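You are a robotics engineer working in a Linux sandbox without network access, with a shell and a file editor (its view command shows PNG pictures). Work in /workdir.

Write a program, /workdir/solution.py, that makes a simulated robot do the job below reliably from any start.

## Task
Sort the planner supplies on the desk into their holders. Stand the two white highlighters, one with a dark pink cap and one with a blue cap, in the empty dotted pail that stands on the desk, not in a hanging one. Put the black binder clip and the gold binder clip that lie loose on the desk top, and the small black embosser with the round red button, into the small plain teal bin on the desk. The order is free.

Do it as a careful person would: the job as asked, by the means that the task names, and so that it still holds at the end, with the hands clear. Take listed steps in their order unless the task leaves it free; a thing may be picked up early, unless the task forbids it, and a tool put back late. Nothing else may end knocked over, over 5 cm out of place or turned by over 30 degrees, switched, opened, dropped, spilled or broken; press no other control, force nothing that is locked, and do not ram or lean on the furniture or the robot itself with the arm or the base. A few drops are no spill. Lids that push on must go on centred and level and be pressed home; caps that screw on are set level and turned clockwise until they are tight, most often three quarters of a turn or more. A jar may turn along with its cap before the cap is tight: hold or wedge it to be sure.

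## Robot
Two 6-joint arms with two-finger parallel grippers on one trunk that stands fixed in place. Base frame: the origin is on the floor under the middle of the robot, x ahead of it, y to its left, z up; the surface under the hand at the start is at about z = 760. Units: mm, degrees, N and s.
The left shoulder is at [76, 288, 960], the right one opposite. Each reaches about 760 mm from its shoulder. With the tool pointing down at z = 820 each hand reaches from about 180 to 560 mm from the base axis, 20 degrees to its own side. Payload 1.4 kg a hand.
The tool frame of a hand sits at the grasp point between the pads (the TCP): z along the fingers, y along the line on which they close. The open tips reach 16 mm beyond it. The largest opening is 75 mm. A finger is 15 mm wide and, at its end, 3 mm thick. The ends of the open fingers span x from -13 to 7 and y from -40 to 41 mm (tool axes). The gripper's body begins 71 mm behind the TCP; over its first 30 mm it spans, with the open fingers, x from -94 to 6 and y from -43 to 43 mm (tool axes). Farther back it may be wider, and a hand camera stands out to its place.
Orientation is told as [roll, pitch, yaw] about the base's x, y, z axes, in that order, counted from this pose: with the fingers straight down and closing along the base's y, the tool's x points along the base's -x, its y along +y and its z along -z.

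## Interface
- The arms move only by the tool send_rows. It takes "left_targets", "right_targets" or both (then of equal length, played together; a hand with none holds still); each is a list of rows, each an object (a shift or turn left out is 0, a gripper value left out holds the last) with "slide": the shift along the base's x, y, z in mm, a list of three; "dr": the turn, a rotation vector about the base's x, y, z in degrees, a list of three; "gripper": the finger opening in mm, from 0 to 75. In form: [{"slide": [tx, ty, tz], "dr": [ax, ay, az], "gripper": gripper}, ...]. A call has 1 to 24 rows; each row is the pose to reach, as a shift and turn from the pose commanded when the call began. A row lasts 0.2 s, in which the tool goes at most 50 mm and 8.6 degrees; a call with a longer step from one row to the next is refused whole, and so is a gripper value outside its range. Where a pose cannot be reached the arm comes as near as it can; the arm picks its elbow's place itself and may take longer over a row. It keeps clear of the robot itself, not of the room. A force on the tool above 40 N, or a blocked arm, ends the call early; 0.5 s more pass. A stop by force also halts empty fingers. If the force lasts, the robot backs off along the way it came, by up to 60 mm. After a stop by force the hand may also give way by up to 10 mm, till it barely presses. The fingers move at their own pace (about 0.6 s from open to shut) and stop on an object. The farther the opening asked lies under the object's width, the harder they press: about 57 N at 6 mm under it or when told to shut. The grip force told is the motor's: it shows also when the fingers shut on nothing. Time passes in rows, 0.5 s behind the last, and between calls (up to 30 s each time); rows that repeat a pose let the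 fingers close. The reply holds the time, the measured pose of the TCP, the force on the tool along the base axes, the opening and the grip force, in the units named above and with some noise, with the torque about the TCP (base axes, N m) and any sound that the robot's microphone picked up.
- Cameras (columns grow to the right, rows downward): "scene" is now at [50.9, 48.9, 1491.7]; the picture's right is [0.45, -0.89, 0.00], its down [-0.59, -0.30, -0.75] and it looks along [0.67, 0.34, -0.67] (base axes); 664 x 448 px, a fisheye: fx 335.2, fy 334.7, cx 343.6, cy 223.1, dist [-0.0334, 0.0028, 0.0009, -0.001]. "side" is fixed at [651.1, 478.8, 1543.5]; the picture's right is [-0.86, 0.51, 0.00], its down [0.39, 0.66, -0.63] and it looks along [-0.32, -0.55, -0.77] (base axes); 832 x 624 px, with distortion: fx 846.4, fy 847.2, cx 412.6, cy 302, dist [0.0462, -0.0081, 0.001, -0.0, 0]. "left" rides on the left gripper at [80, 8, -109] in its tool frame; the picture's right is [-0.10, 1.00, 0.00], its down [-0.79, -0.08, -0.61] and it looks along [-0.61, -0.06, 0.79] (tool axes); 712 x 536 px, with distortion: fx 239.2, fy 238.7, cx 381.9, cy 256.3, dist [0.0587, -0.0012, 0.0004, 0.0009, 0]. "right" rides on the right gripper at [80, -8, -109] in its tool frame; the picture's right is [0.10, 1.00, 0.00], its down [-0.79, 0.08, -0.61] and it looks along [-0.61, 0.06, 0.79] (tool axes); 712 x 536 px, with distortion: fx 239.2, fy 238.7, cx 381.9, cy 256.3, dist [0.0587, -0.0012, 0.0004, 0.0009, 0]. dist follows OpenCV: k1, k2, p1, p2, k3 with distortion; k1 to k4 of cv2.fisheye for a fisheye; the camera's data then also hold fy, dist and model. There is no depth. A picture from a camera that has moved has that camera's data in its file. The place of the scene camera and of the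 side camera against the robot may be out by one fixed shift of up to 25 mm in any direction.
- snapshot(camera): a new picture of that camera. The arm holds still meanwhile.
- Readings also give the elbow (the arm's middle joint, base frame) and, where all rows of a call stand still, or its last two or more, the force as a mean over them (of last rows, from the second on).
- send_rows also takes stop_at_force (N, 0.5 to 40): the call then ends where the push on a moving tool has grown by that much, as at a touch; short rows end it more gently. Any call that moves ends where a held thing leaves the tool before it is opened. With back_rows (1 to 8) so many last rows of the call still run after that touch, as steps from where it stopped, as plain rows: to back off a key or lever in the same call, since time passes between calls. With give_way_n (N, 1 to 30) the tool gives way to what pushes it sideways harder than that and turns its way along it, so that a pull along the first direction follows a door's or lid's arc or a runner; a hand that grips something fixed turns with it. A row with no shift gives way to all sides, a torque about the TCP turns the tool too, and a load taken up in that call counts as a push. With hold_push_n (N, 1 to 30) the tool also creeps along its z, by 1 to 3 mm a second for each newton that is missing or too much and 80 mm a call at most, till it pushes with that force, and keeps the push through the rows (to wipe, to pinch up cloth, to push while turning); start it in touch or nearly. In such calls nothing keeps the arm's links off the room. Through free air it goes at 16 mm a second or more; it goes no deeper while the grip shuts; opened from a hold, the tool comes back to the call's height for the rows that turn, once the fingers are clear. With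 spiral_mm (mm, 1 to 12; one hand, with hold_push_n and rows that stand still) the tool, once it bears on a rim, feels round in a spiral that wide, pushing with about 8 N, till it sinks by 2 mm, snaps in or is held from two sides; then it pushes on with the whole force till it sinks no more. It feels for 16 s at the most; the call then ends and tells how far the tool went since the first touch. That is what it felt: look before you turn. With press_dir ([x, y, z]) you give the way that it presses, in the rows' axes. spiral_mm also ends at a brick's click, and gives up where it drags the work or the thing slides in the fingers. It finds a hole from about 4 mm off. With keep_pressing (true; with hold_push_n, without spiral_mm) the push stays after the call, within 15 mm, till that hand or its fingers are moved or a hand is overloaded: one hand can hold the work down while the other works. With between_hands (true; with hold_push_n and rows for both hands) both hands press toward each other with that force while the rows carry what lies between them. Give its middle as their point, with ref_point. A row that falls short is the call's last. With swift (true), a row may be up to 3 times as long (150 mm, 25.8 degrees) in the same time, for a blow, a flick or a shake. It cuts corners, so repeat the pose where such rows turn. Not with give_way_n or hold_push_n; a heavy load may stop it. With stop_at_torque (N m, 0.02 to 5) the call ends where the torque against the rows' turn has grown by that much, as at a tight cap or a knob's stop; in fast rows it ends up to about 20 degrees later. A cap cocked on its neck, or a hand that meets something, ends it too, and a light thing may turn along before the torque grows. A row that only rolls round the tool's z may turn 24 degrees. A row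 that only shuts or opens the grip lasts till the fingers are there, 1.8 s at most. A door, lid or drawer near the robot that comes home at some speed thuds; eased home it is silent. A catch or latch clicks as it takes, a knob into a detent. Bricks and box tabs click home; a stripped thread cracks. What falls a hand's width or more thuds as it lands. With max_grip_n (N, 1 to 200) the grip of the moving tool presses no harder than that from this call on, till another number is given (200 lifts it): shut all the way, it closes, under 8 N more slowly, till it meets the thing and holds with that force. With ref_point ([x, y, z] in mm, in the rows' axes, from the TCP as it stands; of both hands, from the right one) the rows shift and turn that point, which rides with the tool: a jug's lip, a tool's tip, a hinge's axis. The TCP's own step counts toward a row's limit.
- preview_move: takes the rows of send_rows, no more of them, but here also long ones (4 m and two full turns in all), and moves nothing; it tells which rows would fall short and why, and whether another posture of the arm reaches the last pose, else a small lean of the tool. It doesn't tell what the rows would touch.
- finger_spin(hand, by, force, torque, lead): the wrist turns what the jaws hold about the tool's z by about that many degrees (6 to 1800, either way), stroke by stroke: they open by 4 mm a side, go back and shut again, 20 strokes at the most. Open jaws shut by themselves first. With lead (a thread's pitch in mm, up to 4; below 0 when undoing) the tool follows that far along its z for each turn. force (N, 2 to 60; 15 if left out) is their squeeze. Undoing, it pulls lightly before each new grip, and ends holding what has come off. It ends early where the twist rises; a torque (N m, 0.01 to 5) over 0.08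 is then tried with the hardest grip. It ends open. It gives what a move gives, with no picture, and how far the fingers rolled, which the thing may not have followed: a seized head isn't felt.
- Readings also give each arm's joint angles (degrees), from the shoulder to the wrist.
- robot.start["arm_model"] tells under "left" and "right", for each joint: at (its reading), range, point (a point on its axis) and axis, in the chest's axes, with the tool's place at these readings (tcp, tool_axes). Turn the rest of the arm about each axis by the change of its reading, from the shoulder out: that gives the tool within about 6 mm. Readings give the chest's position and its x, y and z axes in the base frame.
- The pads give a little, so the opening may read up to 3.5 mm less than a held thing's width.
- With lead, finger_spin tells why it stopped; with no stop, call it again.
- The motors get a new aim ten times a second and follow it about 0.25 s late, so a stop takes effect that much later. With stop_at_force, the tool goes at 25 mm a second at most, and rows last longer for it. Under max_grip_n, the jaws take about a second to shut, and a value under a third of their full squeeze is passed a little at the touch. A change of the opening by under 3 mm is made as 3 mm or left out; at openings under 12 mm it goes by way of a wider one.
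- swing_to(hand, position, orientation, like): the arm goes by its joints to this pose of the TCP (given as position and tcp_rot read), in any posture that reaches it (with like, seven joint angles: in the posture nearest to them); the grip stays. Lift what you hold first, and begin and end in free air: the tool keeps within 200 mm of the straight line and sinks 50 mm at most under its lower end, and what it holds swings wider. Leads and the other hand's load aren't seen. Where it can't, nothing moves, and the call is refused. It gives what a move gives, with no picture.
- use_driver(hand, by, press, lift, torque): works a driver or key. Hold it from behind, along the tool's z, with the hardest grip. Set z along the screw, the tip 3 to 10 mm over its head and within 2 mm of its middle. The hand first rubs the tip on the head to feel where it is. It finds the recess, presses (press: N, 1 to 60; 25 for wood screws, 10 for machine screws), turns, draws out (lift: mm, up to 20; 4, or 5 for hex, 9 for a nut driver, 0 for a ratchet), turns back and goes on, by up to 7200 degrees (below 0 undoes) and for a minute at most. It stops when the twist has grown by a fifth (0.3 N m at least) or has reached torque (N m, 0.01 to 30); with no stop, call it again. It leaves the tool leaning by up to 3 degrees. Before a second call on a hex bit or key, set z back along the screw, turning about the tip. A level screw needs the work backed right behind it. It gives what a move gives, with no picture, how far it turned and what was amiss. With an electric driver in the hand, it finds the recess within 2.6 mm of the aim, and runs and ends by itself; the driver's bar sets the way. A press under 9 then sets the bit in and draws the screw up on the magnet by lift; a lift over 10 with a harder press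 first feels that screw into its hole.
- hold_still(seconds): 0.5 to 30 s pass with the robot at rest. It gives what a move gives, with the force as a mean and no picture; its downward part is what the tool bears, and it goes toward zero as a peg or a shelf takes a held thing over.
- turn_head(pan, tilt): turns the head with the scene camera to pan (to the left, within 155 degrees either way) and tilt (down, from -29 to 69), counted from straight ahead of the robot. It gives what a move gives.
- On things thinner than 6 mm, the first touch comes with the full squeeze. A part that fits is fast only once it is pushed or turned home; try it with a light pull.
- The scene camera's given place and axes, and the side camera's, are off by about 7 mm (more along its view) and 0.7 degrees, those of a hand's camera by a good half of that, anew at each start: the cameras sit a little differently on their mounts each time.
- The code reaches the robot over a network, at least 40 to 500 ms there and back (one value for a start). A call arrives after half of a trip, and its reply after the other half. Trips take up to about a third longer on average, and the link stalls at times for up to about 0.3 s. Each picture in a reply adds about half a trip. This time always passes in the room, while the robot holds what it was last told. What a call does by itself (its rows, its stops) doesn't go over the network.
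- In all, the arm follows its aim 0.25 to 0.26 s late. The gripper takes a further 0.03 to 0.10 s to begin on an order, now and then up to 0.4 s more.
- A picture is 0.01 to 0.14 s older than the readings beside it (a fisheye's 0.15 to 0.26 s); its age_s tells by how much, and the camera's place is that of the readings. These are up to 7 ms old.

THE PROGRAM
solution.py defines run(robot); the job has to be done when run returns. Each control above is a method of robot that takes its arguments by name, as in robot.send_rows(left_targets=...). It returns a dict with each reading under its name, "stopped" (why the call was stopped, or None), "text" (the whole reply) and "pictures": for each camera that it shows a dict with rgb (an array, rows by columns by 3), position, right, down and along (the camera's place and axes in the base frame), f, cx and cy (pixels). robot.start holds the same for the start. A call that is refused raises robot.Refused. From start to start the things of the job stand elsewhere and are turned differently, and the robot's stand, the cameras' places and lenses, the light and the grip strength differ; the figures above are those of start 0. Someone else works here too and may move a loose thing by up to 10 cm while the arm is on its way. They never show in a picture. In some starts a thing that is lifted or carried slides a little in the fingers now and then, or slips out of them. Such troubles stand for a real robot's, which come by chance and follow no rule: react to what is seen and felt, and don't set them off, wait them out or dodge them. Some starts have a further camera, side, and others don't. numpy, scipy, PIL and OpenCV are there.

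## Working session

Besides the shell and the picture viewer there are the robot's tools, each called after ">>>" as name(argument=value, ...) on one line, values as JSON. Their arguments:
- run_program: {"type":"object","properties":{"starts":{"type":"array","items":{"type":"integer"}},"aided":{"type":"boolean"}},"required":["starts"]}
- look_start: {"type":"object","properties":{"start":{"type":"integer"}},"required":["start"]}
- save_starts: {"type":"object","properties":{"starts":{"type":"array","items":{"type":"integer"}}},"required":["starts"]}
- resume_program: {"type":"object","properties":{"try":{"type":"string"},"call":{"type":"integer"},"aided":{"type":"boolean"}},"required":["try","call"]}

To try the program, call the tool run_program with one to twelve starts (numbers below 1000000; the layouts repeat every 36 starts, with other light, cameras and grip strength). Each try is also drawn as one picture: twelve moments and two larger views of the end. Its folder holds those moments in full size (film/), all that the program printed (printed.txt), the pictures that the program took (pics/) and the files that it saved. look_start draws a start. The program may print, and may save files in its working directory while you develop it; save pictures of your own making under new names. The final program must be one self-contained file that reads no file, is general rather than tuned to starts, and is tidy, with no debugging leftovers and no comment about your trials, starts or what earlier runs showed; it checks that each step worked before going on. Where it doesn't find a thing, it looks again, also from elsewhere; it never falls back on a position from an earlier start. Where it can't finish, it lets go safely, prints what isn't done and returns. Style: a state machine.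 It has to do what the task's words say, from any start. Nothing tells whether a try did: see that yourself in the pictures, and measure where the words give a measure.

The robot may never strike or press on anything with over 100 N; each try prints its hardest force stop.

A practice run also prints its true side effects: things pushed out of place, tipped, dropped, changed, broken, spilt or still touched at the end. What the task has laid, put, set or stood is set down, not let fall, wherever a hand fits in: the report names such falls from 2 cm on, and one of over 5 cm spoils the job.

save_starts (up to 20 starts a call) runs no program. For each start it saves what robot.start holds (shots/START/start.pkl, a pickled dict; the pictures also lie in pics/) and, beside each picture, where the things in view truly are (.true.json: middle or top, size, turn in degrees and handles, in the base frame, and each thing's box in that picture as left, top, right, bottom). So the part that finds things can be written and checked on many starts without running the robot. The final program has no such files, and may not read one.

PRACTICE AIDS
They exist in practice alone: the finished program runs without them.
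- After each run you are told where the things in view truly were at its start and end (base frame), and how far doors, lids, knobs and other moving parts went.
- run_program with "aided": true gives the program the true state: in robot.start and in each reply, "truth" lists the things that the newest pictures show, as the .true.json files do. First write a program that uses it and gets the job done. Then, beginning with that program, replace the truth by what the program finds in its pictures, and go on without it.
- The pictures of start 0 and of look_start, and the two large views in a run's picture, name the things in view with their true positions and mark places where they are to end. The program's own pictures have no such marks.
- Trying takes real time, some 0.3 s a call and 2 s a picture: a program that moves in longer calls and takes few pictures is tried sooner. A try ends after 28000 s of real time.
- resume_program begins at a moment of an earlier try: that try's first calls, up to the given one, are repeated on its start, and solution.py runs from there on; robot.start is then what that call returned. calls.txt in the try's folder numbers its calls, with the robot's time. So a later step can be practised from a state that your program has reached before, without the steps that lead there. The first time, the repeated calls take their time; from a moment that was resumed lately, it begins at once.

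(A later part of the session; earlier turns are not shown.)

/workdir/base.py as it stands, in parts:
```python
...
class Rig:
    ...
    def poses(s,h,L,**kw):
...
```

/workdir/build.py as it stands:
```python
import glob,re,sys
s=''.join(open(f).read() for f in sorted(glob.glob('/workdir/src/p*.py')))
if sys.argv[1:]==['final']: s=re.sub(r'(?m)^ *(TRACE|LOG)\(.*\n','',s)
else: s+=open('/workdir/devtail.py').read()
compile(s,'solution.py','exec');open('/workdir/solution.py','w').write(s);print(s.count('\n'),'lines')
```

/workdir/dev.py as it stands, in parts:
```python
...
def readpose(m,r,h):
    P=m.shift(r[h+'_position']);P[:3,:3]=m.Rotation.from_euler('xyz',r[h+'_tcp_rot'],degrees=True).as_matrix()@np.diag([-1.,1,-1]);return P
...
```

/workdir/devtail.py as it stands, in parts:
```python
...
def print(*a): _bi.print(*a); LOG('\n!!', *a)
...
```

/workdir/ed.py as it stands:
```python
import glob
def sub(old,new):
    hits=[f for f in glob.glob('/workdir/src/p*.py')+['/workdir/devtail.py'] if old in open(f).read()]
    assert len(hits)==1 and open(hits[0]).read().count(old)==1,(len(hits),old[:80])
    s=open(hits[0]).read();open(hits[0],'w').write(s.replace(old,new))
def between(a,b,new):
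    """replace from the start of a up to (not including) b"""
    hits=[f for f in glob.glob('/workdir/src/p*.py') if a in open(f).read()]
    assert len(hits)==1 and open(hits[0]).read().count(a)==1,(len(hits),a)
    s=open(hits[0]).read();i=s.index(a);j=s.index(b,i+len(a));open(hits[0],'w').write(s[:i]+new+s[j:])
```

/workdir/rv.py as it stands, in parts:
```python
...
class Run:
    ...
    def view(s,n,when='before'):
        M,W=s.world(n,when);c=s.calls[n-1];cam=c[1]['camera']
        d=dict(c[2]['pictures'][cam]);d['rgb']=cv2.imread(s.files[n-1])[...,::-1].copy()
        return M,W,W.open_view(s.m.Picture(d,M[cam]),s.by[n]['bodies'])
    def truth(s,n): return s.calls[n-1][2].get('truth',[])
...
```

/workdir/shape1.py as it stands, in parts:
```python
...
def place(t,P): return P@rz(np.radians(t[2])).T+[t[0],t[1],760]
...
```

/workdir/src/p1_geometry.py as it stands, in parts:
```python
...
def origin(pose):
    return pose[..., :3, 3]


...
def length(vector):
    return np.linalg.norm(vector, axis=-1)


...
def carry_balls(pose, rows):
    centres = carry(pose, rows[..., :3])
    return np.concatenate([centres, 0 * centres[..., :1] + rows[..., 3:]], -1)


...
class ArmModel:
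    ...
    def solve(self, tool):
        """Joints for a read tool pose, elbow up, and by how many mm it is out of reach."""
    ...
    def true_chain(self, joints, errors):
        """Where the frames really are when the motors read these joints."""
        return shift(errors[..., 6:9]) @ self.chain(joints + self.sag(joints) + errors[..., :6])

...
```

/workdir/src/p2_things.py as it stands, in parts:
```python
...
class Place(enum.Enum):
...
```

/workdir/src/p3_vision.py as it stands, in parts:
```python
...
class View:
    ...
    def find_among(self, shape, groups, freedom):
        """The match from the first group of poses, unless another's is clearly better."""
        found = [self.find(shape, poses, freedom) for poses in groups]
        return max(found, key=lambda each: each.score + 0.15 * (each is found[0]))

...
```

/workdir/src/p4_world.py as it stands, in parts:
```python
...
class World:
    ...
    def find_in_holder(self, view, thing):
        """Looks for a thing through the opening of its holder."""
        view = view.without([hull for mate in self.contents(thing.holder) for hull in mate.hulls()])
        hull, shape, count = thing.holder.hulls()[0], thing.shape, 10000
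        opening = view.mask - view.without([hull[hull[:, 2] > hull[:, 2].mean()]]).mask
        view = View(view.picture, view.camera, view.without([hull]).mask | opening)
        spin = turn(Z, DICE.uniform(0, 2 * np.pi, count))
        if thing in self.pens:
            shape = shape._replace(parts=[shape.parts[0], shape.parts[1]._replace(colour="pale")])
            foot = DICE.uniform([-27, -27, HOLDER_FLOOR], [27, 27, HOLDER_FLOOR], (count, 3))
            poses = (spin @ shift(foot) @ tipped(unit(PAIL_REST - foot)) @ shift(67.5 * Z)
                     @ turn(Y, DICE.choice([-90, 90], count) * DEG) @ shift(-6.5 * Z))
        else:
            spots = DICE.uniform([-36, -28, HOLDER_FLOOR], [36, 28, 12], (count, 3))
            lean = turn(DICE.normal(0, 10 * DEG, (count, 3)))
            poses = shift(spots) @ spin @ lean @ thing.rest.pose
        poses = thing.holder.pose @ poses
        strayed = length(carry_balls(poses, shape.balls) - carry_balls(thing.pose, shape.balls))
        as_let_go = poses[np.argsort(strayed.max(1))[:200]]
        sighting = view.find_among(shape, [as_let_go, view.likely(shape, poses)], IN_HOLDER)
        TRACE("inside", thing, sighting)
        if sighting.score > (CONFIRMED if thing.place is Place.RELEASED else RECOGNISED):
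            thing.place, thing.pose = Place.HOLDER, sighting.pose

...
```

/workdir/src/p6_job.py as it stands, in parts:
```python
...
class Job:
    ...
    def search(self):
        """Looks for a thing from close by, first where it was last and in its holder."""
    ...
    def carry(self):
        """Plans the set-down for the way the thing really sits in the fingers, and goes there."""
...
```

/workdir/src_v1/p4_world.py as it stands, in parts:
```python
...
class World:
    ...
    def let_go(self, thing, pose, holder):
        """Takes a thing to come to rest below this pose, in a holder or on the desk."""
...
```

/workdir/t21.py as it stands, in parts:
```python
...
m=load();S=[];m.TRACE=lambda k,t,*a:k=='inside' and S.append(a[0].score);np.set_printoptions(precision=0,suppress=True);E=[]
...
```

View /workdir/v/a.png

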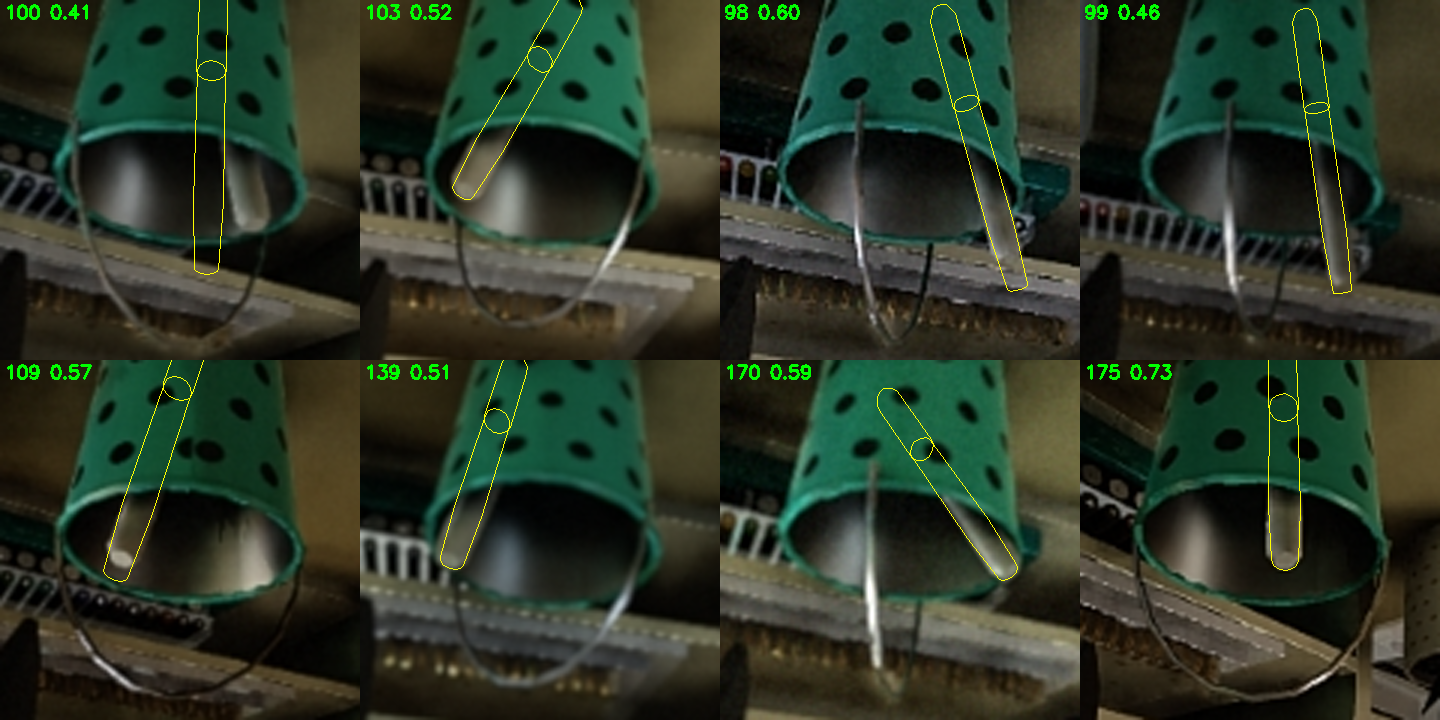

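```bash
cd /workdir && python3 - <<'EOF'
from ed import *
between("        poses = thing.holder.pose @ poses\n","        sighting = view.find_among(shape, [as_let_go","""        poses, let_go = thing.holder.pose @ poses, carry_balls(thing.pose, shape.balls)
        strayed = length(carry_balls(poses, shape.balls) - let_go)
        as_let_go = poses[np.argsort(strayed.max(1) + 2 * strayed[:, let_go[:, 2].argmin()])[:150]]
""")
sub("thing.shape, 10000","thing.shape, 20000")
EOF
python3 build.py; time RE=1 OMP_NUM_THREADS=1 python3 t21.py '0[12][28]*'
cat > t22.py <<'EOF'
"""bin contents: error of the old and the new estimate"""
from t21 import *
E=[]
for dd in sorted(glob.glob('/workdir/runs/'+sys.argv[1])):
    R=Run(os.path.basename(dd),m);txt=open(dd+'/dev.txt').read()
    for g in re.finditer(r'== RELEASE (\w+ clip|embosser) (\w+)\s+(\d+) [^=]*== VERIFY[^=]*?pic (\d+)',txt):
        k,n=int(g[3]),int(g[4]);M,W,v=R.view(n,'after');t=[p for p in W.things if p.name==g[1]][0];old=t.pose;was=t.place.name
        t.place=m.Place.RELEASED;mod=M[g[2]];t.pose=mod.true_chain(mod.solve(readpose(m,R.calls[k-1][2],g[2]))[0],mod.errors)[-1]@t.held;W.find_in_holder(v,t)
        B=[u['centre'] for u in R.truth(n) if u['name']=='mini bin'][0]
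        U=np.array([u['centre'] for u in R.truth(n) if u['name']==('flower embosser' if t is W.embosser else 'binder clip')]+[[0,0,0]])-np.array(B)
        err=lambda P:m.length((m.carry(P,np.array([[0,-7*(t is not W.embosser),8]]))-m.origin(W.bin.pose)-U)[:,:2]).min()
        o=re.search(r'pic %d .*inside:\w+ (\S{4})'%n,txt)
        E.append((err(old),err(t.pose),float(o[1]) if o else 0,S[-1]))
E=np.array(E);print(len(E),'%.1f %.1f %.2f %.2f'%tuple(E.mean(0)),(E[:,:2]>15).sum(0),(E[:,2:]<.45).sum(0))
EOF
OMP_NUM_THREADS=1 python3 t22.py '0[12][28]*'
```

```text
1730 lines
0.44/0.51 7; 0.64/0.64 7; 0.57/0.70 3; 0.95/0.93 2; 0.53/0.68 5; 0.85/0.83 5; 0.64/0.61 5; 0.68/0.79 13; 0.34/0.42 11; 0.73/0.66 9; 0.59/0.51 8; 0.47/0.50 4; 0.82/0.86 6; 0.44/0.43 13; 0.66/0.63 6; 0.66/0.67 1; 0.81/0.91 22; 0.71/0.74 2; 0.76/0.73 5; 0.88/0.86 2; 0.72/0.73 5; 0.63/0.62 2; 0.67/0.88 10; 0.53/0.54 4; 0.86/0.87 10; 0.84/0.79 8; 0.82/0.93 4; 0.62/0.61 9; 0.53/0.61 8; 0.87/0.88 5; 0.84/0.87 7; 0.58/0.62 7; 0.93/0.98 6; 0.45/0.60 14; 0.76/0.34 3; 0.85/0.88 5; 6.782178770986835
108 10.4 6.1 0.85 0.86 [35  8] [3 1]
real	0m9.019s
user	0m8.444s
sys	0m0.126s
```

```bash
cd /workdir && python3 build.py && rm -rf src_v6 && cp -r src src_v6
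```

```text
1730 lines
```

>>> run_program(starts=[170,183,186,187,188,190,193,195,197,198,165,169], aided=true)

```text
start 170: the program ran to its end; ended at 352 s after 186 calls; force stops 0; side effects: none; picture: runs/023_start170/film.png
truly, at the start (base frame, mm): highlighter middle [491.0, -23.0, 766.0], turned 93.0 degrees; highlighter middle [417.0, -111.0, 766.0], turned 105.0 degrees; flower embosser middle [541.0, 137.0, 770.0], turned -36.0 degrees; mini bin middle [415.0, 203.0, 790.0], turned -50.0 degrees; binder clip middle [543.0, 5.0, 768.0], turned -97.0 degrees; binder clip middle [423.0, 33.0, 768.0], turned -106.0 degrees; embosser button middle [544.0, 135.0, 801.0], slid to -0.0 (shut 0.0, open 7.0); washi tape roll middle [500.0, 330.0, 767.0], turned -90.0 degrees; dotted pail middle [610.0, -139.0, 845.0], turned 31.0 degrees; artificial succulent middle [645.0, 147.0, 827.0], turned -90.0 degrees
truly, at the end (base frame, mm): highlighter middle [588.0, -126.0, 829.0], turned -66.0 degrees; third dotted pail top [610.0, -139.0, 764.0], turned 31.0 degrees; highlighter middle [602.0, -117.0, 829.0], turned 123.0 degrees; flower embosser middle [413.0, 195.0, 784.0], turned 39.0 degrees; mini bin middle [404.0, 211.0, 790.0], turned -51.0 degrees; binder clip middle [401.0, 240.0, 782.0], turned -61.0 degrees; binder clip middle [381.0, 217.0, 772.0], turned -86.0 degrees; paint brush middle [435.0, 610.0, 764.0], turned -87.0 degrees; foil press power button middle [522.0, -677.0, 818.0], slid to -0.0 (shut 0.0, open 2.0)
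truly, parts that move: embosser button slides from 0 (shut) to 7 (open) mm: -0 at the start, -0 to -0 on the way, -0 at the end; foil press power button slides from 0 (shut) to 2 (open) mm: -0 at the start, -0 to -0 on the way, -0 at the end; foil press reverse button slides from 0 (shut) to 2 (open) mm: -0 at the start, -0 to -0 on the way, -0 at the end; foil press heat dial turns from 0 (shut) to 100 (open) degrees: 0 at the start, 0 to 0 on the way, 0 at the end; second striped planner cover turns from 0 (shut) to 175 (open) degrees: 0 at the start, 0 to 0 on the way, 0 at the end; hutch drawer slides from 0 (shut) to 164 (open) mm: 0 at the start, 0 to 0 on the way, 0 at the end
Done: the gold clip is in the bin.
Done: the black clip is in the bin.
Done: the embosser is in the bin.
Done: the blue highlighter is in the pail.
Done: the pink highlighter is in the pail.
real 842 cpu 49 calls 186 pics 61

start 183: the program ran to its end; ended at 323 s after 175 calls; force stops 0; side effects: none; picture: runs/023_start183/film.png
truly, at the start (base frame, mm): highlighter middle [382.0, -234.0, 766.0], turned -15.0 degrees; third dotted pail top [541.0, -179.0, 764.0], turned -168.0 degrees; highlighter middle [394.0, -63.0, 766.0], turned 154.0 degrees; flower embosser middle [609.0, -10.0, 770.0], turned 107.0 degrees; mini bin middle [478.0, 169.0, 790.0], turned -5.0 degrees; binder clip middle [367.0, 52.0, 768.0], turned 170.0 degrees; binder clip middle [540.0, 53.0, 768.0], turned 32.0 degrees; dotted pail middle [541.0, -179.0, 845.0], turned -168.0 degrees; washi tape roll middle [500.0, 280.0, 767.0], turned -90.0 degrees; artificial succulent middle [645.0, 97.0, 827.0], turned -90.0 degrees; embosser button middle [608.0, -7.0, 801.0],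 slid to -0.0 (shut 0.0, open 7.0); chipboard divider middle [565.0, 396.0, 761.0], turned -92.0 degrees
truly, at the end (base frame, mm): highlighter middle [527.0, -165.0, 831.0], turned 41.0 degrees; third dotted pail top [541.0, -179.0, 764.0], turned -168.0 degrees; highlighter middle [546.0, -200.0, 828.0], turned -44.0 degrees; flower embosser middle [464.0, 165.0, 790.0], turned 80.0 degrees; mini bin middle [479.0, 170.0, 790.0], turned -5.0 degrees; binder clip middle [504.0, 182.0, 780.0], turned 152.0 degrees; binder clip middle [488.0, 153.0, 772.0], turned 165.0 degrees; paint brush middle [435.0, 560.0, 764.0], turned -87.0 degrees
truly, parts that move: embosser button slides from 0 (shut) to 7 (open) mm: -0 at the start, -0 to -0 on the way, -0 at the end; hutch drawer slides from 0 (shut) to 164 (open) mm: 0 at the start, 0 to 0 on the way, 0 at the end; stapler arm turns from 0 (shut) to 9 (open) degrees: -0 at the start, -0 to -0 on the way, -0 at the end; foil press power button slides from 0 (shut) to 2 (open) mm: -0 at the start, -0 to -0 on the way, -0 at the end
Done: the gold clip is in the bin.
Done: the black clip is in the bin.
Done: the embosser is in the bin.
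Done: the blue highlighter is in the pail.
Done: the pink highlighter is in the pail.
real 804 cpu 50 calls 175 pics 63

start 186: the program ran to its end; ended at 402 s after 206 calls; force stops 0; side effects: none; picture: runs/023_start186/film.png
truly, at the start (base frame, mm): highlighter middle [377.0, -116.0, 766.0], turned 58.0 degrees; third dotted pail top [599.0, -136.0, 764.0], turned 28.0 degrees; highlighter middle [376.0, -20.0, 766.0], turned -8.0 degrees; flower embosser middle [602.0, -16.0, 770.0], turned -111.0 degrees; mini bin middle [470.0, 178.0, 790.0], turned -11.0 degrees; binder clip middle [521.0, 68.0, 768.0], turned 53.0 degrees; binder clip middle [461.0, -73.0, 768.0], turned 14.0 degrees; dotted pail middle [599.0, -136.0, 845.0], turned 28.0 degrees; embosser button middle [601.0, -19.0, 801.0], slid to -0.0 (shut 0.0, open 7.0); washi tape roll middle [500.0, 280.0, 767.0], turned -90.0 degrees; artificial succulent middle [645.0, 97.0, 827.0], turned -90.0 degrees
truly, at the end (base frame, mm): highlighter middle [601.0, -114.0, 828.0], turned 128.0 degrees; third dotted pail top [599.0, -136.0, 764.0], turned 28.0 degrees; highlighter middle [584.0, -125.0, 828.0], turned -41.0 degrees; flower embosser middle [488.0, 178.0, 774.0], turned -101.0 degrees; mini bin middle [471.0, 178.0, 790.0], turned -12.0 degrees; binder clip middle [443.0, 162.0, 776.0], turned -66.0 degrees; binder clip middle [448.0, 191.0, 772.0], turned 78.0 degrees; paint brush middle [435.0, 560.0, 764.0], turned -87.0 degrees
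truly, parts that move: embosser button slides from 0 (shut) to 7 (open) mm: -0 at the start, -0 to -0 on the way, -0 at the end; hutch drawer slides from 0 (shut) to 164 (open) mm: 0 at the start, 0 to 0 on the way, 0 at the end; stapler arm turns from 0 (shut) to 9 (open) degrees: -0 at the start, -0 to -0 on the way, -0 at the end; first striped planner cover turns from 0 (shut) to 175 (open) degrees: 0 at the start, 0 to 0 on the way, 0 at the end; foil press power button slides from 0 (shut) to 2 (open) mm: -0 at the start, -0 to -0 on the way, -0 at the end
grip: the fingers missed the embosser
Done: the gold clip is in the bin.
Done: the black clip is in the bin.
Done: the embosser is in the bin.
Done: the blue highlighter is in the pail.
Done: the pink highlighter is in the pail.
real 879 cpu 55 calls 206 pics 68

start 187: the program ran to its end; ended at 386 s after 223 calls; force stops 0; side effects: none; picture: runs/023_start187/film.png
truly, at the start (base frame, mm): highlighter middle [461.0, -109.0, 766.0], turned 94.0 degrees; highlighter middle [396.0, -46.0, 766.0], turned 117.0 degrees; flower embosser middle [579.0, 61.0, 770.0], turned 93.0 degrees; mini bin middle [460.0, 119.0, 790.0], turned -83.0 degrees; binder clip middle [373.0, 94.0, 768.0], turned -134.0 degrees; binder clip middle [370.0, 172.0, 768.0], turned -68.0 degrees; felt pen middle [539.0, -494.0, 821.0], turned -93.0 degrees; washi tape roll middle [500.0, 330.0, 767.0], turned -90.0 degrees; embosser button middle [579.0, 64.0, 801.0], slid to -0.0 (shut 0.0, open 7.0); foil press middle [568.0, -499.0, 792.0], turned -90.0 degrees; foil press power button middle [522.0, -677.0, 818.0], slid to -0.0 (shut 0.0, open 2.0); artificial succulent middle [645.0, 147.0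, 827.0], turned -90.0 degrees; foil press reverse button middle [522.0, -727.0, 818.0], slid to -0.0 (shut 0.0, open 2.0)
truly, at the end (base frame, mm): highlighter middle [615.0, -123.0, 824.0], turned -125.0 degrees; highlighter middle [597.0, -109.0, 829.0], turned 155.0 degrees; flower embosser middle [470.0, 105.0, 787.0], turned 96.0 degrees; mini bin middle [459.0, 119.0, 790.0], turned -82.0 degrees; binder clip middle [446.0, 114.0, 772.0], turned -106.0 degrees; binder clip middle [444.0, 141.0, 772.0], turned -100.0 degrees; paint brush middle [435.0, 610.0, 764.0], turned -87.0 degrees; foil press power button middle [522.0, -677.0, 818.0], slid to -0.0 (shut 0.0, open 2.0)
truly, parts that move: embosser button slides from 0 (shut) to 7 (open) mm: -0 at the start, -0 to -0 on the way, -0 at the end; foil press power button slides from 0 (shut) to 2 (open) mm: -0 at the start, -0 to -0 on the way, -0 at the end; foil press reverse button slides from 0 (shut) to 2 (open) mm: -0 at the start, -0 to -0 on the way, -0 at the end; foil press heat dial turns from 0 (shut) to 100 (open) degrees: 0 at the start, 0 to 0 on the way, 0 at the end; hutch drawer slides from 0 (shut) to 164 (open) mm: 0 at the start, 0 to 0 on the way, 0 at the end; first striped planner cover turns from 0 (shut) to 175 (open) degrees: 0 at the start, 0 to 0 on the way, 0 at the end; second striped planner cover turns from 0 (shut) to 175 (open) degrees: 0 at the start, 0 to 0 on the way, 0 at the end
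lift: stopped in row 6 (left hand): the held thing left the tool; the commanded pose is now the measured one
recover: the embosser has slipped out of the fingers
Done: the gold clip is in the bin.
Done: the black clip is in the bin.
Done: the embosser is in the bin.
Done: the blue highlighter is in the pail.
Done: the pink highlighter is in the pail.
real 918 cpu 66 calls 223 pics 71

start 188: the program ran to its end; ended at 355 s after 184 calls; force stops 0; side effects: none; picture: runs/023_start188/film.png
truly, at the start (base frame, mm): highlighter middle [376.0, -51.0, 766.0], turned 47.0 degrees; third dotted pail top [564.0, -90.0, 764.0], turned 101.0 degrees; highlighter middle [404.0, 111.0, 766.0], turned 155.0 degrees; flower embosser middle [639.0, 27.0, 770.0], turned 125.0 degrees; mini bin middle [490.0, 282.0, 790.0], turned -3.0 degrees; binder clip middle [565.0, 159.0, 768.0], turned -39.0 degrees; binder clip middle [354.0, 230.0, 768.0], turned -144.0 degrees; felt pen middle [539.0, -444.0, 821.0], turned -93.0 degrees; foil press middle [568.0, -449.0, 792.0], turned -90.0 degrees; foil press power button middle [522.0, -627.0, 818.0], slid to -0.0 (shut 0.0, open 2.0); washi tape roll middle [500.0, 380.0, 767.0], turned -90.0 degrees; foil press reverse button middle [522.0, -677.0, 818.0], slid to -0.0 (shut 0.0, open 2.0); artificial succulent middle [645.0, 197.0, 827.0], turned -90.0 degrees; dotted pail middle [564.0, -90.0, 845.0], turned 101.0 degrees; embosser button middle [637.0, 30.0, 801.0], slid to -0.0 (shut 0.0, open 7.0); foil press heat dial middle [614.0, -654.0, 821.0], turned to 0.0 degrees (shut 0.0, open 100.0)
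truly, at the end (base frame, mm): highlighter middle [538.0, -84.0, 829.0], turned 19.0 degrees; third dotted pail top [564.0, -90.0, 764.0], turned 101.0 degrees; highlighter middle [544.0, -110.0, 831.0], turned 25.0 degrees; flower embosser middle [504.0, 280.0, 786.0], turned 177.0 degrees; mini bin middle [491.0, 282.0, 790.0], turned -3.0 degrees; binder clip middle [472.0, 299.0, 772.0], turned 97.0 degrees; binder clip middle [476.0, 271.0, 772.0], turned -71.0 degrees; paint brush middle [435.0, 660.0, 764.0], turned -87.0 degrees
truly, parts that move: foil press power button slides from 0 (shut) to 2 (open) mm: -0 at the start, -0 to -0 on the way, -0 at the end; foil press reverse button slides from 0 (shut) to 2 (open) mm: -0 at the start, -0 to -0 on the way, -0 at the end; embosser button slides from 0 (shut) to 7 (open) mm: -0 at the start, -0 to -0 on the way, -0 at the end; foil press heat dial turns from 0 (shut) to 100 (open) degrees: 0 at the start, 0 to 0 on the way, 0 at the end; hutch drawer slides from 0 (shut) to 164 (open) mm: 0 at the start, 0 to 0 on the way, 0 at the end
Done: the gold clip is in the bin.
Done: the black clip is in the bin.
Done: the embosser is in the bin.
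Done: the blue highlighter is in the pail.
Done: the pink highlighter is in the pail.
real 800 cpu 50 calls 184 pics 64

start 190: the program ran to its end; ended at 478 s after 224 calls; force stops 0; side effects: none; picture: runs/023_start190/film.png
truly, at the start (base frame, mm): highlighter middle [448.0, -41.0, 766.0], turned -96.0 degrees; third dotted pail top [671.0, -118.0, 764.0], turned -5.0 degrees; highlighter middle [408.0, -187.0, 766.0], turned -113.0 degrees; flower embosser middle [661.0, -2.0, 770.0], turned 1.0 degrees; mini bin middle [427.0, 121.0, 790.0], turned 100.0 degrees; binder clip middle [552.0, -95.0, 768.0], turned -149.0 degrees; binder clip middle [390.0, 11.0, 768.0], turned -127.0 degrees; washi tape roll middle [550.0, 280.0, 767.0], turned -90.0 degrees; dotted pail middle [671.0, -118.0, 845.0], turned -5.0 degrees
truly, at the end (base frame, mm): highlighter middle [676.0, -95.0, 827.0], turned 134.0 degrees; third dotted pail top [671.0, -118.0, 764.0], turned -5.0 degrees; highlighter middle [667.0, -127.0, 823.0], turned -109.0 degrees; flower embosser middle [424.0, 134.0, 785.0], turned 94.0 degrees; mini bin middle [424.0, 126.0, 790.0], turned 100.0 degrees; binder clip middle [448.0, 109.0, 772.0], turned 9.0 degrees; binder clip middle [416.0, 101.0, 772.0], turned -56.0 degrees; paint brush middle [485.0, 560.0, 764.0], turned -87.0 degrees
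truly, parts that move: embosser button slides from 0 (shut) to 7 (open) mm: -0 at the start, -0 to -0 on the way, -0 at the end; hutch drawer slides from 0 (shut) to 164 (open) mm: 0 at the start, 0 to 0 on the way, 0 at the end; leather album cover turns from 0 (shut) to 175 (open) degrees: 0 at the start, 0 to 0 on the way, 0 at the end
lift: stopped in row 7 (right hand): the held thing left the tool; the commanded pose is now the measured one
recover: the embosser has slipped out of the fingers
Done: the gold clip is in the bin.
Done: the black clip is in the bin.
Done: the embosser is in the bin.
Done: the blue highlighter is in the pail.
Done: the pink highlighter is in the pail.
real 1025 cpu 58 calls 224 pics 69

start 193: the program ran to its end; ended at 363 s after 183 calls; force stops 0; side effects: none; picture: runs/023_start193/film.png
truly, at the start (base frame, mm): highlighter middle [514.0, -158.0, 766.0], turned 80.0 degrees; highlighter middle [424.0, -65.0, 766.0], turned -113.0 degrees; flower embosser middle [619.0, -35.0, 770.0], turned -48.0 degrees; mini bin middle [573.0, 129.0, 790.0], turned 78.0 degrees; binder clip middle [491.0, -12.0, 768.0], turned -166.0 degrees; binder clip middle [436.0, 89.0, 768.0], turned 26.0 degrees; washi tape roll middle [550.0, 280.0, 767.0], turned -90.0 degrees; embosser button middle [621.0, -38.0, 801.0], slid to -0.0 (shut 0.0, open 7.0); dotted pail middle [642.0, -181.0, 845.0], turned 121.0 degrees; artificial succulent middle [695.0, 97.0, 827.0], turned -90.0 degrees
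truly, at the end (base frame, mm): highlighter middle [624.0, -172.0, 828.0], turned 164.0 degrees; third dotted pail top [642.0, -181.0, 764.0], turned 121.0 degrees; highlighter middle [613.0, -188.0, 831.0], turned -159.0 degrees; flower embosser middle [573.0, 117.0, 790.0], turned -12.0 degrees; mini bin middle [575.0, 132.0, 790.0], turned 79.0 degrees; binder clip middle [571.0, 121.0, 772.0], turned -124.0 degrees; binder clip middle [594.0, 152.0, 772.0], turned 98.0 degrees; paint brush middle [485.0, 560.0, 764.0], turned -87.0 degrees
truly, parts that move: embosser button slides from 0 (shut) to 7 (open) mm: -0 at the start, -0 to -0 on the way, -0 at the end; hutch drawer slides from 0 (shut) to 164 (open) mm: 0 at the start, 0 to 0 on the way, 0 at the end
Done: the gold clip is in the bin.
Done: the black clip is in the bin.
Done: the embosser is in the bin.
Done: the blue highlighter is in the pail.
Done: the pink highlighter is in the pail.
real 818 cpu 50 calls 183 pics 63

start 195: the program ran to its end; ended at 322 s after 177 calls; force stops 0; side effects: none; picture: runs/023_start195/film.png
truly, at the start (base frame, mm): highlighter middle [386.0, -171.0, 766.0], turned 95.0 degrees; third dotted pail top [494.0, -197.0, 764.0], turned 106.0 degrees; highlighter middle [323.0, -126.0, 766.0], turned 83.0 degrees; flower embosser middle [609.0, -45.0, 770.0], turned -150.0 degrees; mini bin middle [370.0, 179.0, 790.0], turned 102.0 degrees; binder clip middle [396.0, 69.0, 768.0], turned 24.0 degrees; binder clip middle [303.0, -8.0, 768.0], turned -161.0 degrees; dotted pail middle [494.0, -197.0, 845.0], turned 106.0 degrees; washi tape roll middle [450.0, 280.0, 767.0], turned -90.0 degrees; embosser button middle [606.0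, -47.0, 801.0], slid to -0.0 (shut 0.0, open 7.0); artificial succulent middle [595.0, 97.0, 827.0], turned -90.0 degrees; note block middle [702.0, 12.0, 949.0], turned -90.0 degrees; note holder middle [701.0, 12.0, 944.0], turned -90.0 degrees; page flag box middle [725.0, -115.0, 1102.0], turned -95.0 degrees; clip tray middle [726.0, -77.0, 951.0], turned -90.0 degrees; page flag box lid middle [725.0, -115.0, 1109.0], turned -95.0 degrees
truly, at the end (base frame, mm): highlighter middle [477.0, -211.0, 828.0], turned 171.0 degrees; third dotted pail top [494.0, -197.0, 764.0], turned 106.0 degrees; highlighter middle [474.0, -192.0, 828.0], turned -173.0 degrees; flower embosser middle [380.0, 164.0, 774.0], turned -170.0 degrees; mini bin middle [371.0, 178.0, 790.0], turned 103.0 degrees; binder clip middle [349.0, 202.0, 772.0], turned 103.0 degrees; binder clip middle [382.0, 204.0, 772.0], turned -71.0 degrees; paint brush middle [385.0, 560.0, 764.0], turned -87.0 degrees; foil press power button middle [472.0, -727.0, 818.0], slid to -0.0 (shut 0.0, open 2.0); felt pen middle [489.0, -544.0, 821.0], turned -93.0 degrees; rubber stamp middle [440.0, 760.0, 792.0], turned -90.0 degrees; foil press reverse button middle [472.0, -777.0, 818.0], slid to -0.0 (shut 0.0, open 2.0)
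truly, parts that move: embosser button slides from 0 (shut) to 7 (open) mm: -0 at the start, -0 to -0 on the way, -0 at the end; foil press power button slides from 0 (shut) to 2 (open) mm: -0 at the start, -0 to -0 on the way, -0 at the end; foil press reverse button slides from 0 (shut) to 2 (open) mm: -0 at the start, -0 to -0 on the way, -0 at the end; leather album cover turns from 0 (shut) to 175 (open) degrees: 0 at the start, 0 to 0 on the way, 0 at the end; hutch drawer slides from 0 (shut) to 164 (open) mm: 0 at the start, 0 to 0 on the way, 0 at the end; stapler arm turns from 0 (shut) to 9 (open) degrees: -0 at the start, -0 to -0 on the way, -0 at the end
Done: the gold clip is in the bin.
Done: the black clip is in the bin.
Done: the embosser is in the bin.
Done: the blue highlighter is in the pail.
Done: the pink highlighter is in the pail.
real 721 cpu 50 calls 177 pics 63

start 197: the program ran to its end; ended at 385 s after 180 calls; force stops 0; side effects: none; picture: runs/023_start197/film.png
truly, at the start (base frame, mm): highlighter middle [446.0, -185.0, 766.0], turned -29.0 degrees; highlighter middle [437.0, -28.0, 766.0], turned 99.0 degrees; flower embosser middle [649.0, 54.0, 770.0], turned 66.0 degrees; mini bin middle [547.0, 233.0, 790.0], turned -95.0 degrees; binder clip middle [561.0, 65.0, 768.0], turned -150.0 degrees; binder clip middle [433.0, 195.0, 768.0], turned -63.0 degrees; washi tape roll middle [550.0, 330.0, 767.0], turned -90.0 degrees; dotted pail middle [657.0, -92.0, 845.0], turned -153.0 degrees; embosser button middle [651.0, 57.0, 801.0], slid to -0.0 (shut 0.0, open 7.0); artificial succulent middle [695.0, 147.0, 827.0], turned -90.0 degrees
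truly, at the end (base frame, mm): highlighter middle [653.0, -68.0, 829.0], turned -63.0 degrees; highlighter middle [637.0, -87.0, 828.0], turned -33.0 degrees; flower embosser middle [542.0, 221.0, 785.0], turned 87.0 degrees; mini bin middle [544.0, 234.0, 790.0], turned -94.0 degrees; binder clip middle [572.0, 257.0, 777.0], turned -1.0 degrees; binder clip middle [533.0, 256.0, 772.0], turned -135.0 degrees; paint brush middle [485.0, 610.0, 764.0], turned -87.0 degrees
truly, parts that move: embosser button slides from 0 (shut) to 7 (open) mm: -0 at the start, -0 to -0 on the way, -0 at the end; hutch drawer slides from 0 (shut) to 164 (open) mm: 0 at the start, 0 to 0 on the way, 0 at the end; foil press power button slides from 0 (shut) to 2 (open) mm: -0 at the start, -0 to -0 on the way, -0 at the end; foil press reverse button slides from 0 (shut) to 2 (open) mm: -0 at the start, -0 to -0 on the way, -0 at the end; foil press heat dial turns from 0 (shut) to 100 (open) degrees: 0 at the start, 0 to 0 on the way, 0 at the end
Done: the gold clip is in the bin.
Done: the black clip is in the bin.
Done: the embosser is in the bin.
Done: the blue highlighter is in the pail.
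Done: the pink highlighter is in the pail.
real 839 cpu 49 calls 180 pics 63

start 198: the program ran to its end; ended at 431 s after 205 calls; force stops 0; side effects: none; picture: runs/023_start198/film.png
truly, at the start (base frame, mm): highlighter middle [529.0, -106.0, 766.0], turned 90.0 degrees; highlighter middle [399.0, -105.0, 766.0], turned -64.0 degrees; flower embosser middle [642.0, 10.0, 770.0], turned 44.0 degrees; mini bin middle [367.0, 189.0, 790.0], turned 10.0 degrees; binder clip middle [542.0, 109.0, 768.0], turned -107.0 degrees; binder clip middle [437.0, 105.0, 768.0], turned 6.0 degrees; felt pen middle [539.0, -494.0, 821.0], turned -93.0 degrees; washi tape roll middle [500.0, 330.0, 767.0], turned -90.0 degrees; foil press middle [568.0, -499.0, 792.0], turned -90.0 degrees; artificial succulent middle [645.0, 147.0, 827.0], turned -90.0 degrees; embosser button middle [645.0, 12.0, 801.0], slid to -0.0 (shut 0.0, open 7.0); foil press reverse button middle [522.0, -727.0, 818.0], slid to -0.0 (shut 0.0, open 2.0); dotted pail middle [611.0, -117.0, 845.0], turned 87.0 degrees
truly, at the end (base frame, mm): highlighter middle [599.0, -92.0, 830.0], turned 153.0 degrees; highlighter middle [592.0, -116.0, 828.0], turned -6.0 degrees; flower embosser middle [381.0, 195.0, 774.0], turned 100.0 degrees; mini bin middle [364.0, 188.0, 790.0], turned 10.0 degrees; binder clip middle [345.0, 167.0, 779.0], turned -110.0 degrees; binder clip middle [341.0, 202.0, 772.0], turned 10.0 degrees; paint brush middle [435.0, 610.0, 764.0], turned -87.0 degrees; foil press power button middle [522.0, -677.0, 818.0], slid to -0.0 (shut 0.0, open 2.0)
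truly, parts that move: embosser button slides from 0 (shut) to 7 (open) mm: -0 at the start, -0 to -0 on the way, -0 at the end; foil press reverse button slides from 0 (shut) to 2 (open) mm: -0 at the start, -0 to -0 on the way, -0 at the end; foil press heat dial turns from 0 (shut) to 100 (open) degrees: 0 at the start, 0 to 0 on the way, 0 at the end; second striped planner cover turns from 0 (shut) to 175 (open) degrees: 0 at the start, 0 to 0 on the way, 0 at the end; hutch drawer slides from 0 (shut) to 164 (open) mm: 0 at the start, 0 to 0 on the way, 0 at the end; foil press power button slides from 0 (shut) to 2 (open) mm: -0 at the start, -0 to -0 on the way, -0 at the end; leather album cover turns from 0 (shut) to 175 (open) degrees: 0 at the start, 0 to 0 on the way, 0 at the end; first striped planner cover turns from 0 (shut) to 175 (open) degrees: 0 at the start, 0 to 0 on the way, 0 at the end
Done: the gold clip is in the bin.
Done: the black clip is in the bin.
Done: the embosser is in the bin.
Done: the blue highlighter is in the pail.
Done: the pink highlighter is in the pail.
real 945 cpu 93 calls 205 pics 72

start 165: the program ran to its end; ended at 332 s after 178 calls; force stops 0; side effects: none; picture: runs/023_start165/film.png
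truly, at the start (base frame, mm): highlighter middle [443.0, 16.0, 766.0], turned 87.0 degrees; highlighter middle [392.0, -129.0, 766.0], turned 51.0 degrees; flower embosser middle [664.0, 99.0, 770.0], turned 105.0 degrees; mini bin middle [497.0, 222.0, 790.0], turned 59.0 degrees; binder clip middle [387.0, 20.0, 768.0], turned -61.0 degrees; binder clip middle [519.0, 94.0, 768.0], turned 134.0 degrees; dotted pail middle [533.0, -4.0, 845.0], turned 99.0 degrees; washi tape roll middle [500.0, 380.0, 767.0], turned -90.0 degrees; artificial succulent middle [645.0, 197.0, 827.0], turned -90.0 degrees; embosser button middle [663.0, 102.0, 801.0], slid to -0.0 (shut 0.0, open 7.0)
truly, at the end (base frame, mm): highlighter middle [559.0, 6.0, 830.0], turned -152.0 degrees; third dotted pail top [533.0, -4.0, 764.0], turned 99.0 degrees; highlighter middle [507.0, 9.0, 831.0], turned -12.0 degrees; flower embosser middle [497.0, 214.0, 774.0], turned 147.0 degrees; mini bin middle [500.0, 222.0, 790.0], turned 60.0 degrees; binder clip middle [500.0, 254.0, 772.0], turned 59.0 degrees; binder clip middle [526.0, 237.0, 772.0], turned 57.0 degrees; paint brush middle [435.0, 660.0, 764.0], turned -87.0 degrees; foil press power button middle [522.0, -627.0, 818.0], slid to -0.0 (shut 0.0, open 2.0); foil press reverse button middle [522.0, -677.0, 818.0], slid to -0.0 (shut 0.0, open 2.0)
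truly, parts that move: embosser button slides from 0 (shut) to 7 (open) mm: -0 at the start, -0 to -0 on the way, -0 at the end; foil press power button slides from 0 (shut) to 2 (open) mm: -0 at the start, -0 to -0 on the way, -0 at the end; foil press reverse button slides from 0 (shut) to 2 (open) mm: -0 at the start, -0 to -0 on the way, -0 at the end; foil press heat dial turns from 0 (shut) to 100 (open) degrees: 0 at the start, 0 to 0 on the way, 0 at the end; coral planner cover turns from 0 (shut) to 175 (open) degrees: 0 at the start, 0 to 0 on the way, 0 at the end; hutch drawer slides from 0 (shut) to 164 (open) mm: 0 at the start, 0 to 0 on the way, 0 at the end
Done: the gold clip is in the bin.
Done: the black clip is in the bin.
Done: the embosser is in the bin.
Done: the blue highlighter is in the pail.
Done: the pink highlighter is in the pail.
real 773 cpu 57 calls 178 pics 60

start 169: the program ran to its end; ended at 430 s after 210 calls; force stops 0; side effects: none; picture: runs/023_start169/film.png
truly, at the start (base frame, mm): highlighter middle [506.0, -84.0, 766.0], turned -88.0 degrees; third dotted pail top [615.0, -96.0, 764.0], turned 28.0 degrees; highlighter middle [409.0, -48.0, 766.0], turned -103.0 degrees; flower embosser middle [618.0, 19.0, 770.0], turned -8.0 degrees; mini bin middle [430.0, 275.0, 790.0], turned 18.0 degrees; binder clip middle [460.0, 81.0, 768.0], turned -127.0 degrees; binder clip middle [468.0, 165.0, 768.0], turned 19.0 degrees; felt pen middle [539.0, -444.0, 821.0], turned -93.0 degrees; foil press middle [568.0, -449.0, 792.0], turned -90.0 degrees; washi tape roll middle [500.0, 380.0, 767.0], turned -90.0 degrees; artificial succulent middle [645.0, 197.0, 827.0], turned -90.0 degrees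; embosser button middle [621.0, 18.0, 801.0], slid to -0.0 (shut 0.0, open 7.0); foil press heat dial middle [614.0, -654.0, 821.0], turned to 0.0 degrees (shut 0.0, open 100.0)
truly, at the end (base frame, mm): highlighter middle [615.0, -70.0, 830.0], turned 124.0 degrees; third dotted pail top [615.0, -96.0, 764.0], turned 28.0 degrees; highlighter middle [601.0, -84.0, 828.0], turned -57.0 degrees; flower embosser middle [417.0, 265.0, 783.0], turned 18.0 degrees; mini bin middle [428.0, 274.0, 790.0], turned 17.0 degrees; binder clip middle [454.0, 265.0, 772.0], turned 20.0 degrees; binder clip middle [442.0, 296.0, 772.0], turned 17.0 degrees; paint brush middle [435.0, 660.0, 764.0], turned -87.0 degrees
truly, parts that move: embosser button slides from 0 (shut) to 7 (open) mm: -0 at the start, -0 to -0 on the way, -0 at the end; foil press heat dial turns from 0 (shut) to 100 (open) degrees: 0 at the start, 0 to 0 on the way, 0 at the end; coral planner cover turns from 0 (shut) to 175 (open) degrees: 0 at the start, 0 to 0 on the way, 0 at the end; gold planner cover turns from 0 (shut) to 175 (open) degrees: 0 at the start, 0 to 0 on the way, 0 at the end; hutch drawer slides from 0 (shut) to 164 (open) mm: 0 at the start, 0 to 0 on the way, 0 at the end; foil press power button slides from 0 (shut) to 2 (open) mm: -0 at the start, -0 to -0 on the way, -0 at the end; foil press reverse button slides from 0 (shut) to 2 (open) mm: -0 at the start, -0 to -0 on the way, -0 at the end; second striped planner cover turns from 0 (shut) to 175 (open) degrees: 0 at the start, 0 to 0 on the way, 0 at the end
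Done: the gold clip is in the bin.
Done: the black clip is in the bin.
Done: the embosser is in the bin.
Done: the blue highlighter is in the pail.
Done: the pink highlighter is in the pail.
real 926 cpu 59 calls 210 pics 71
```

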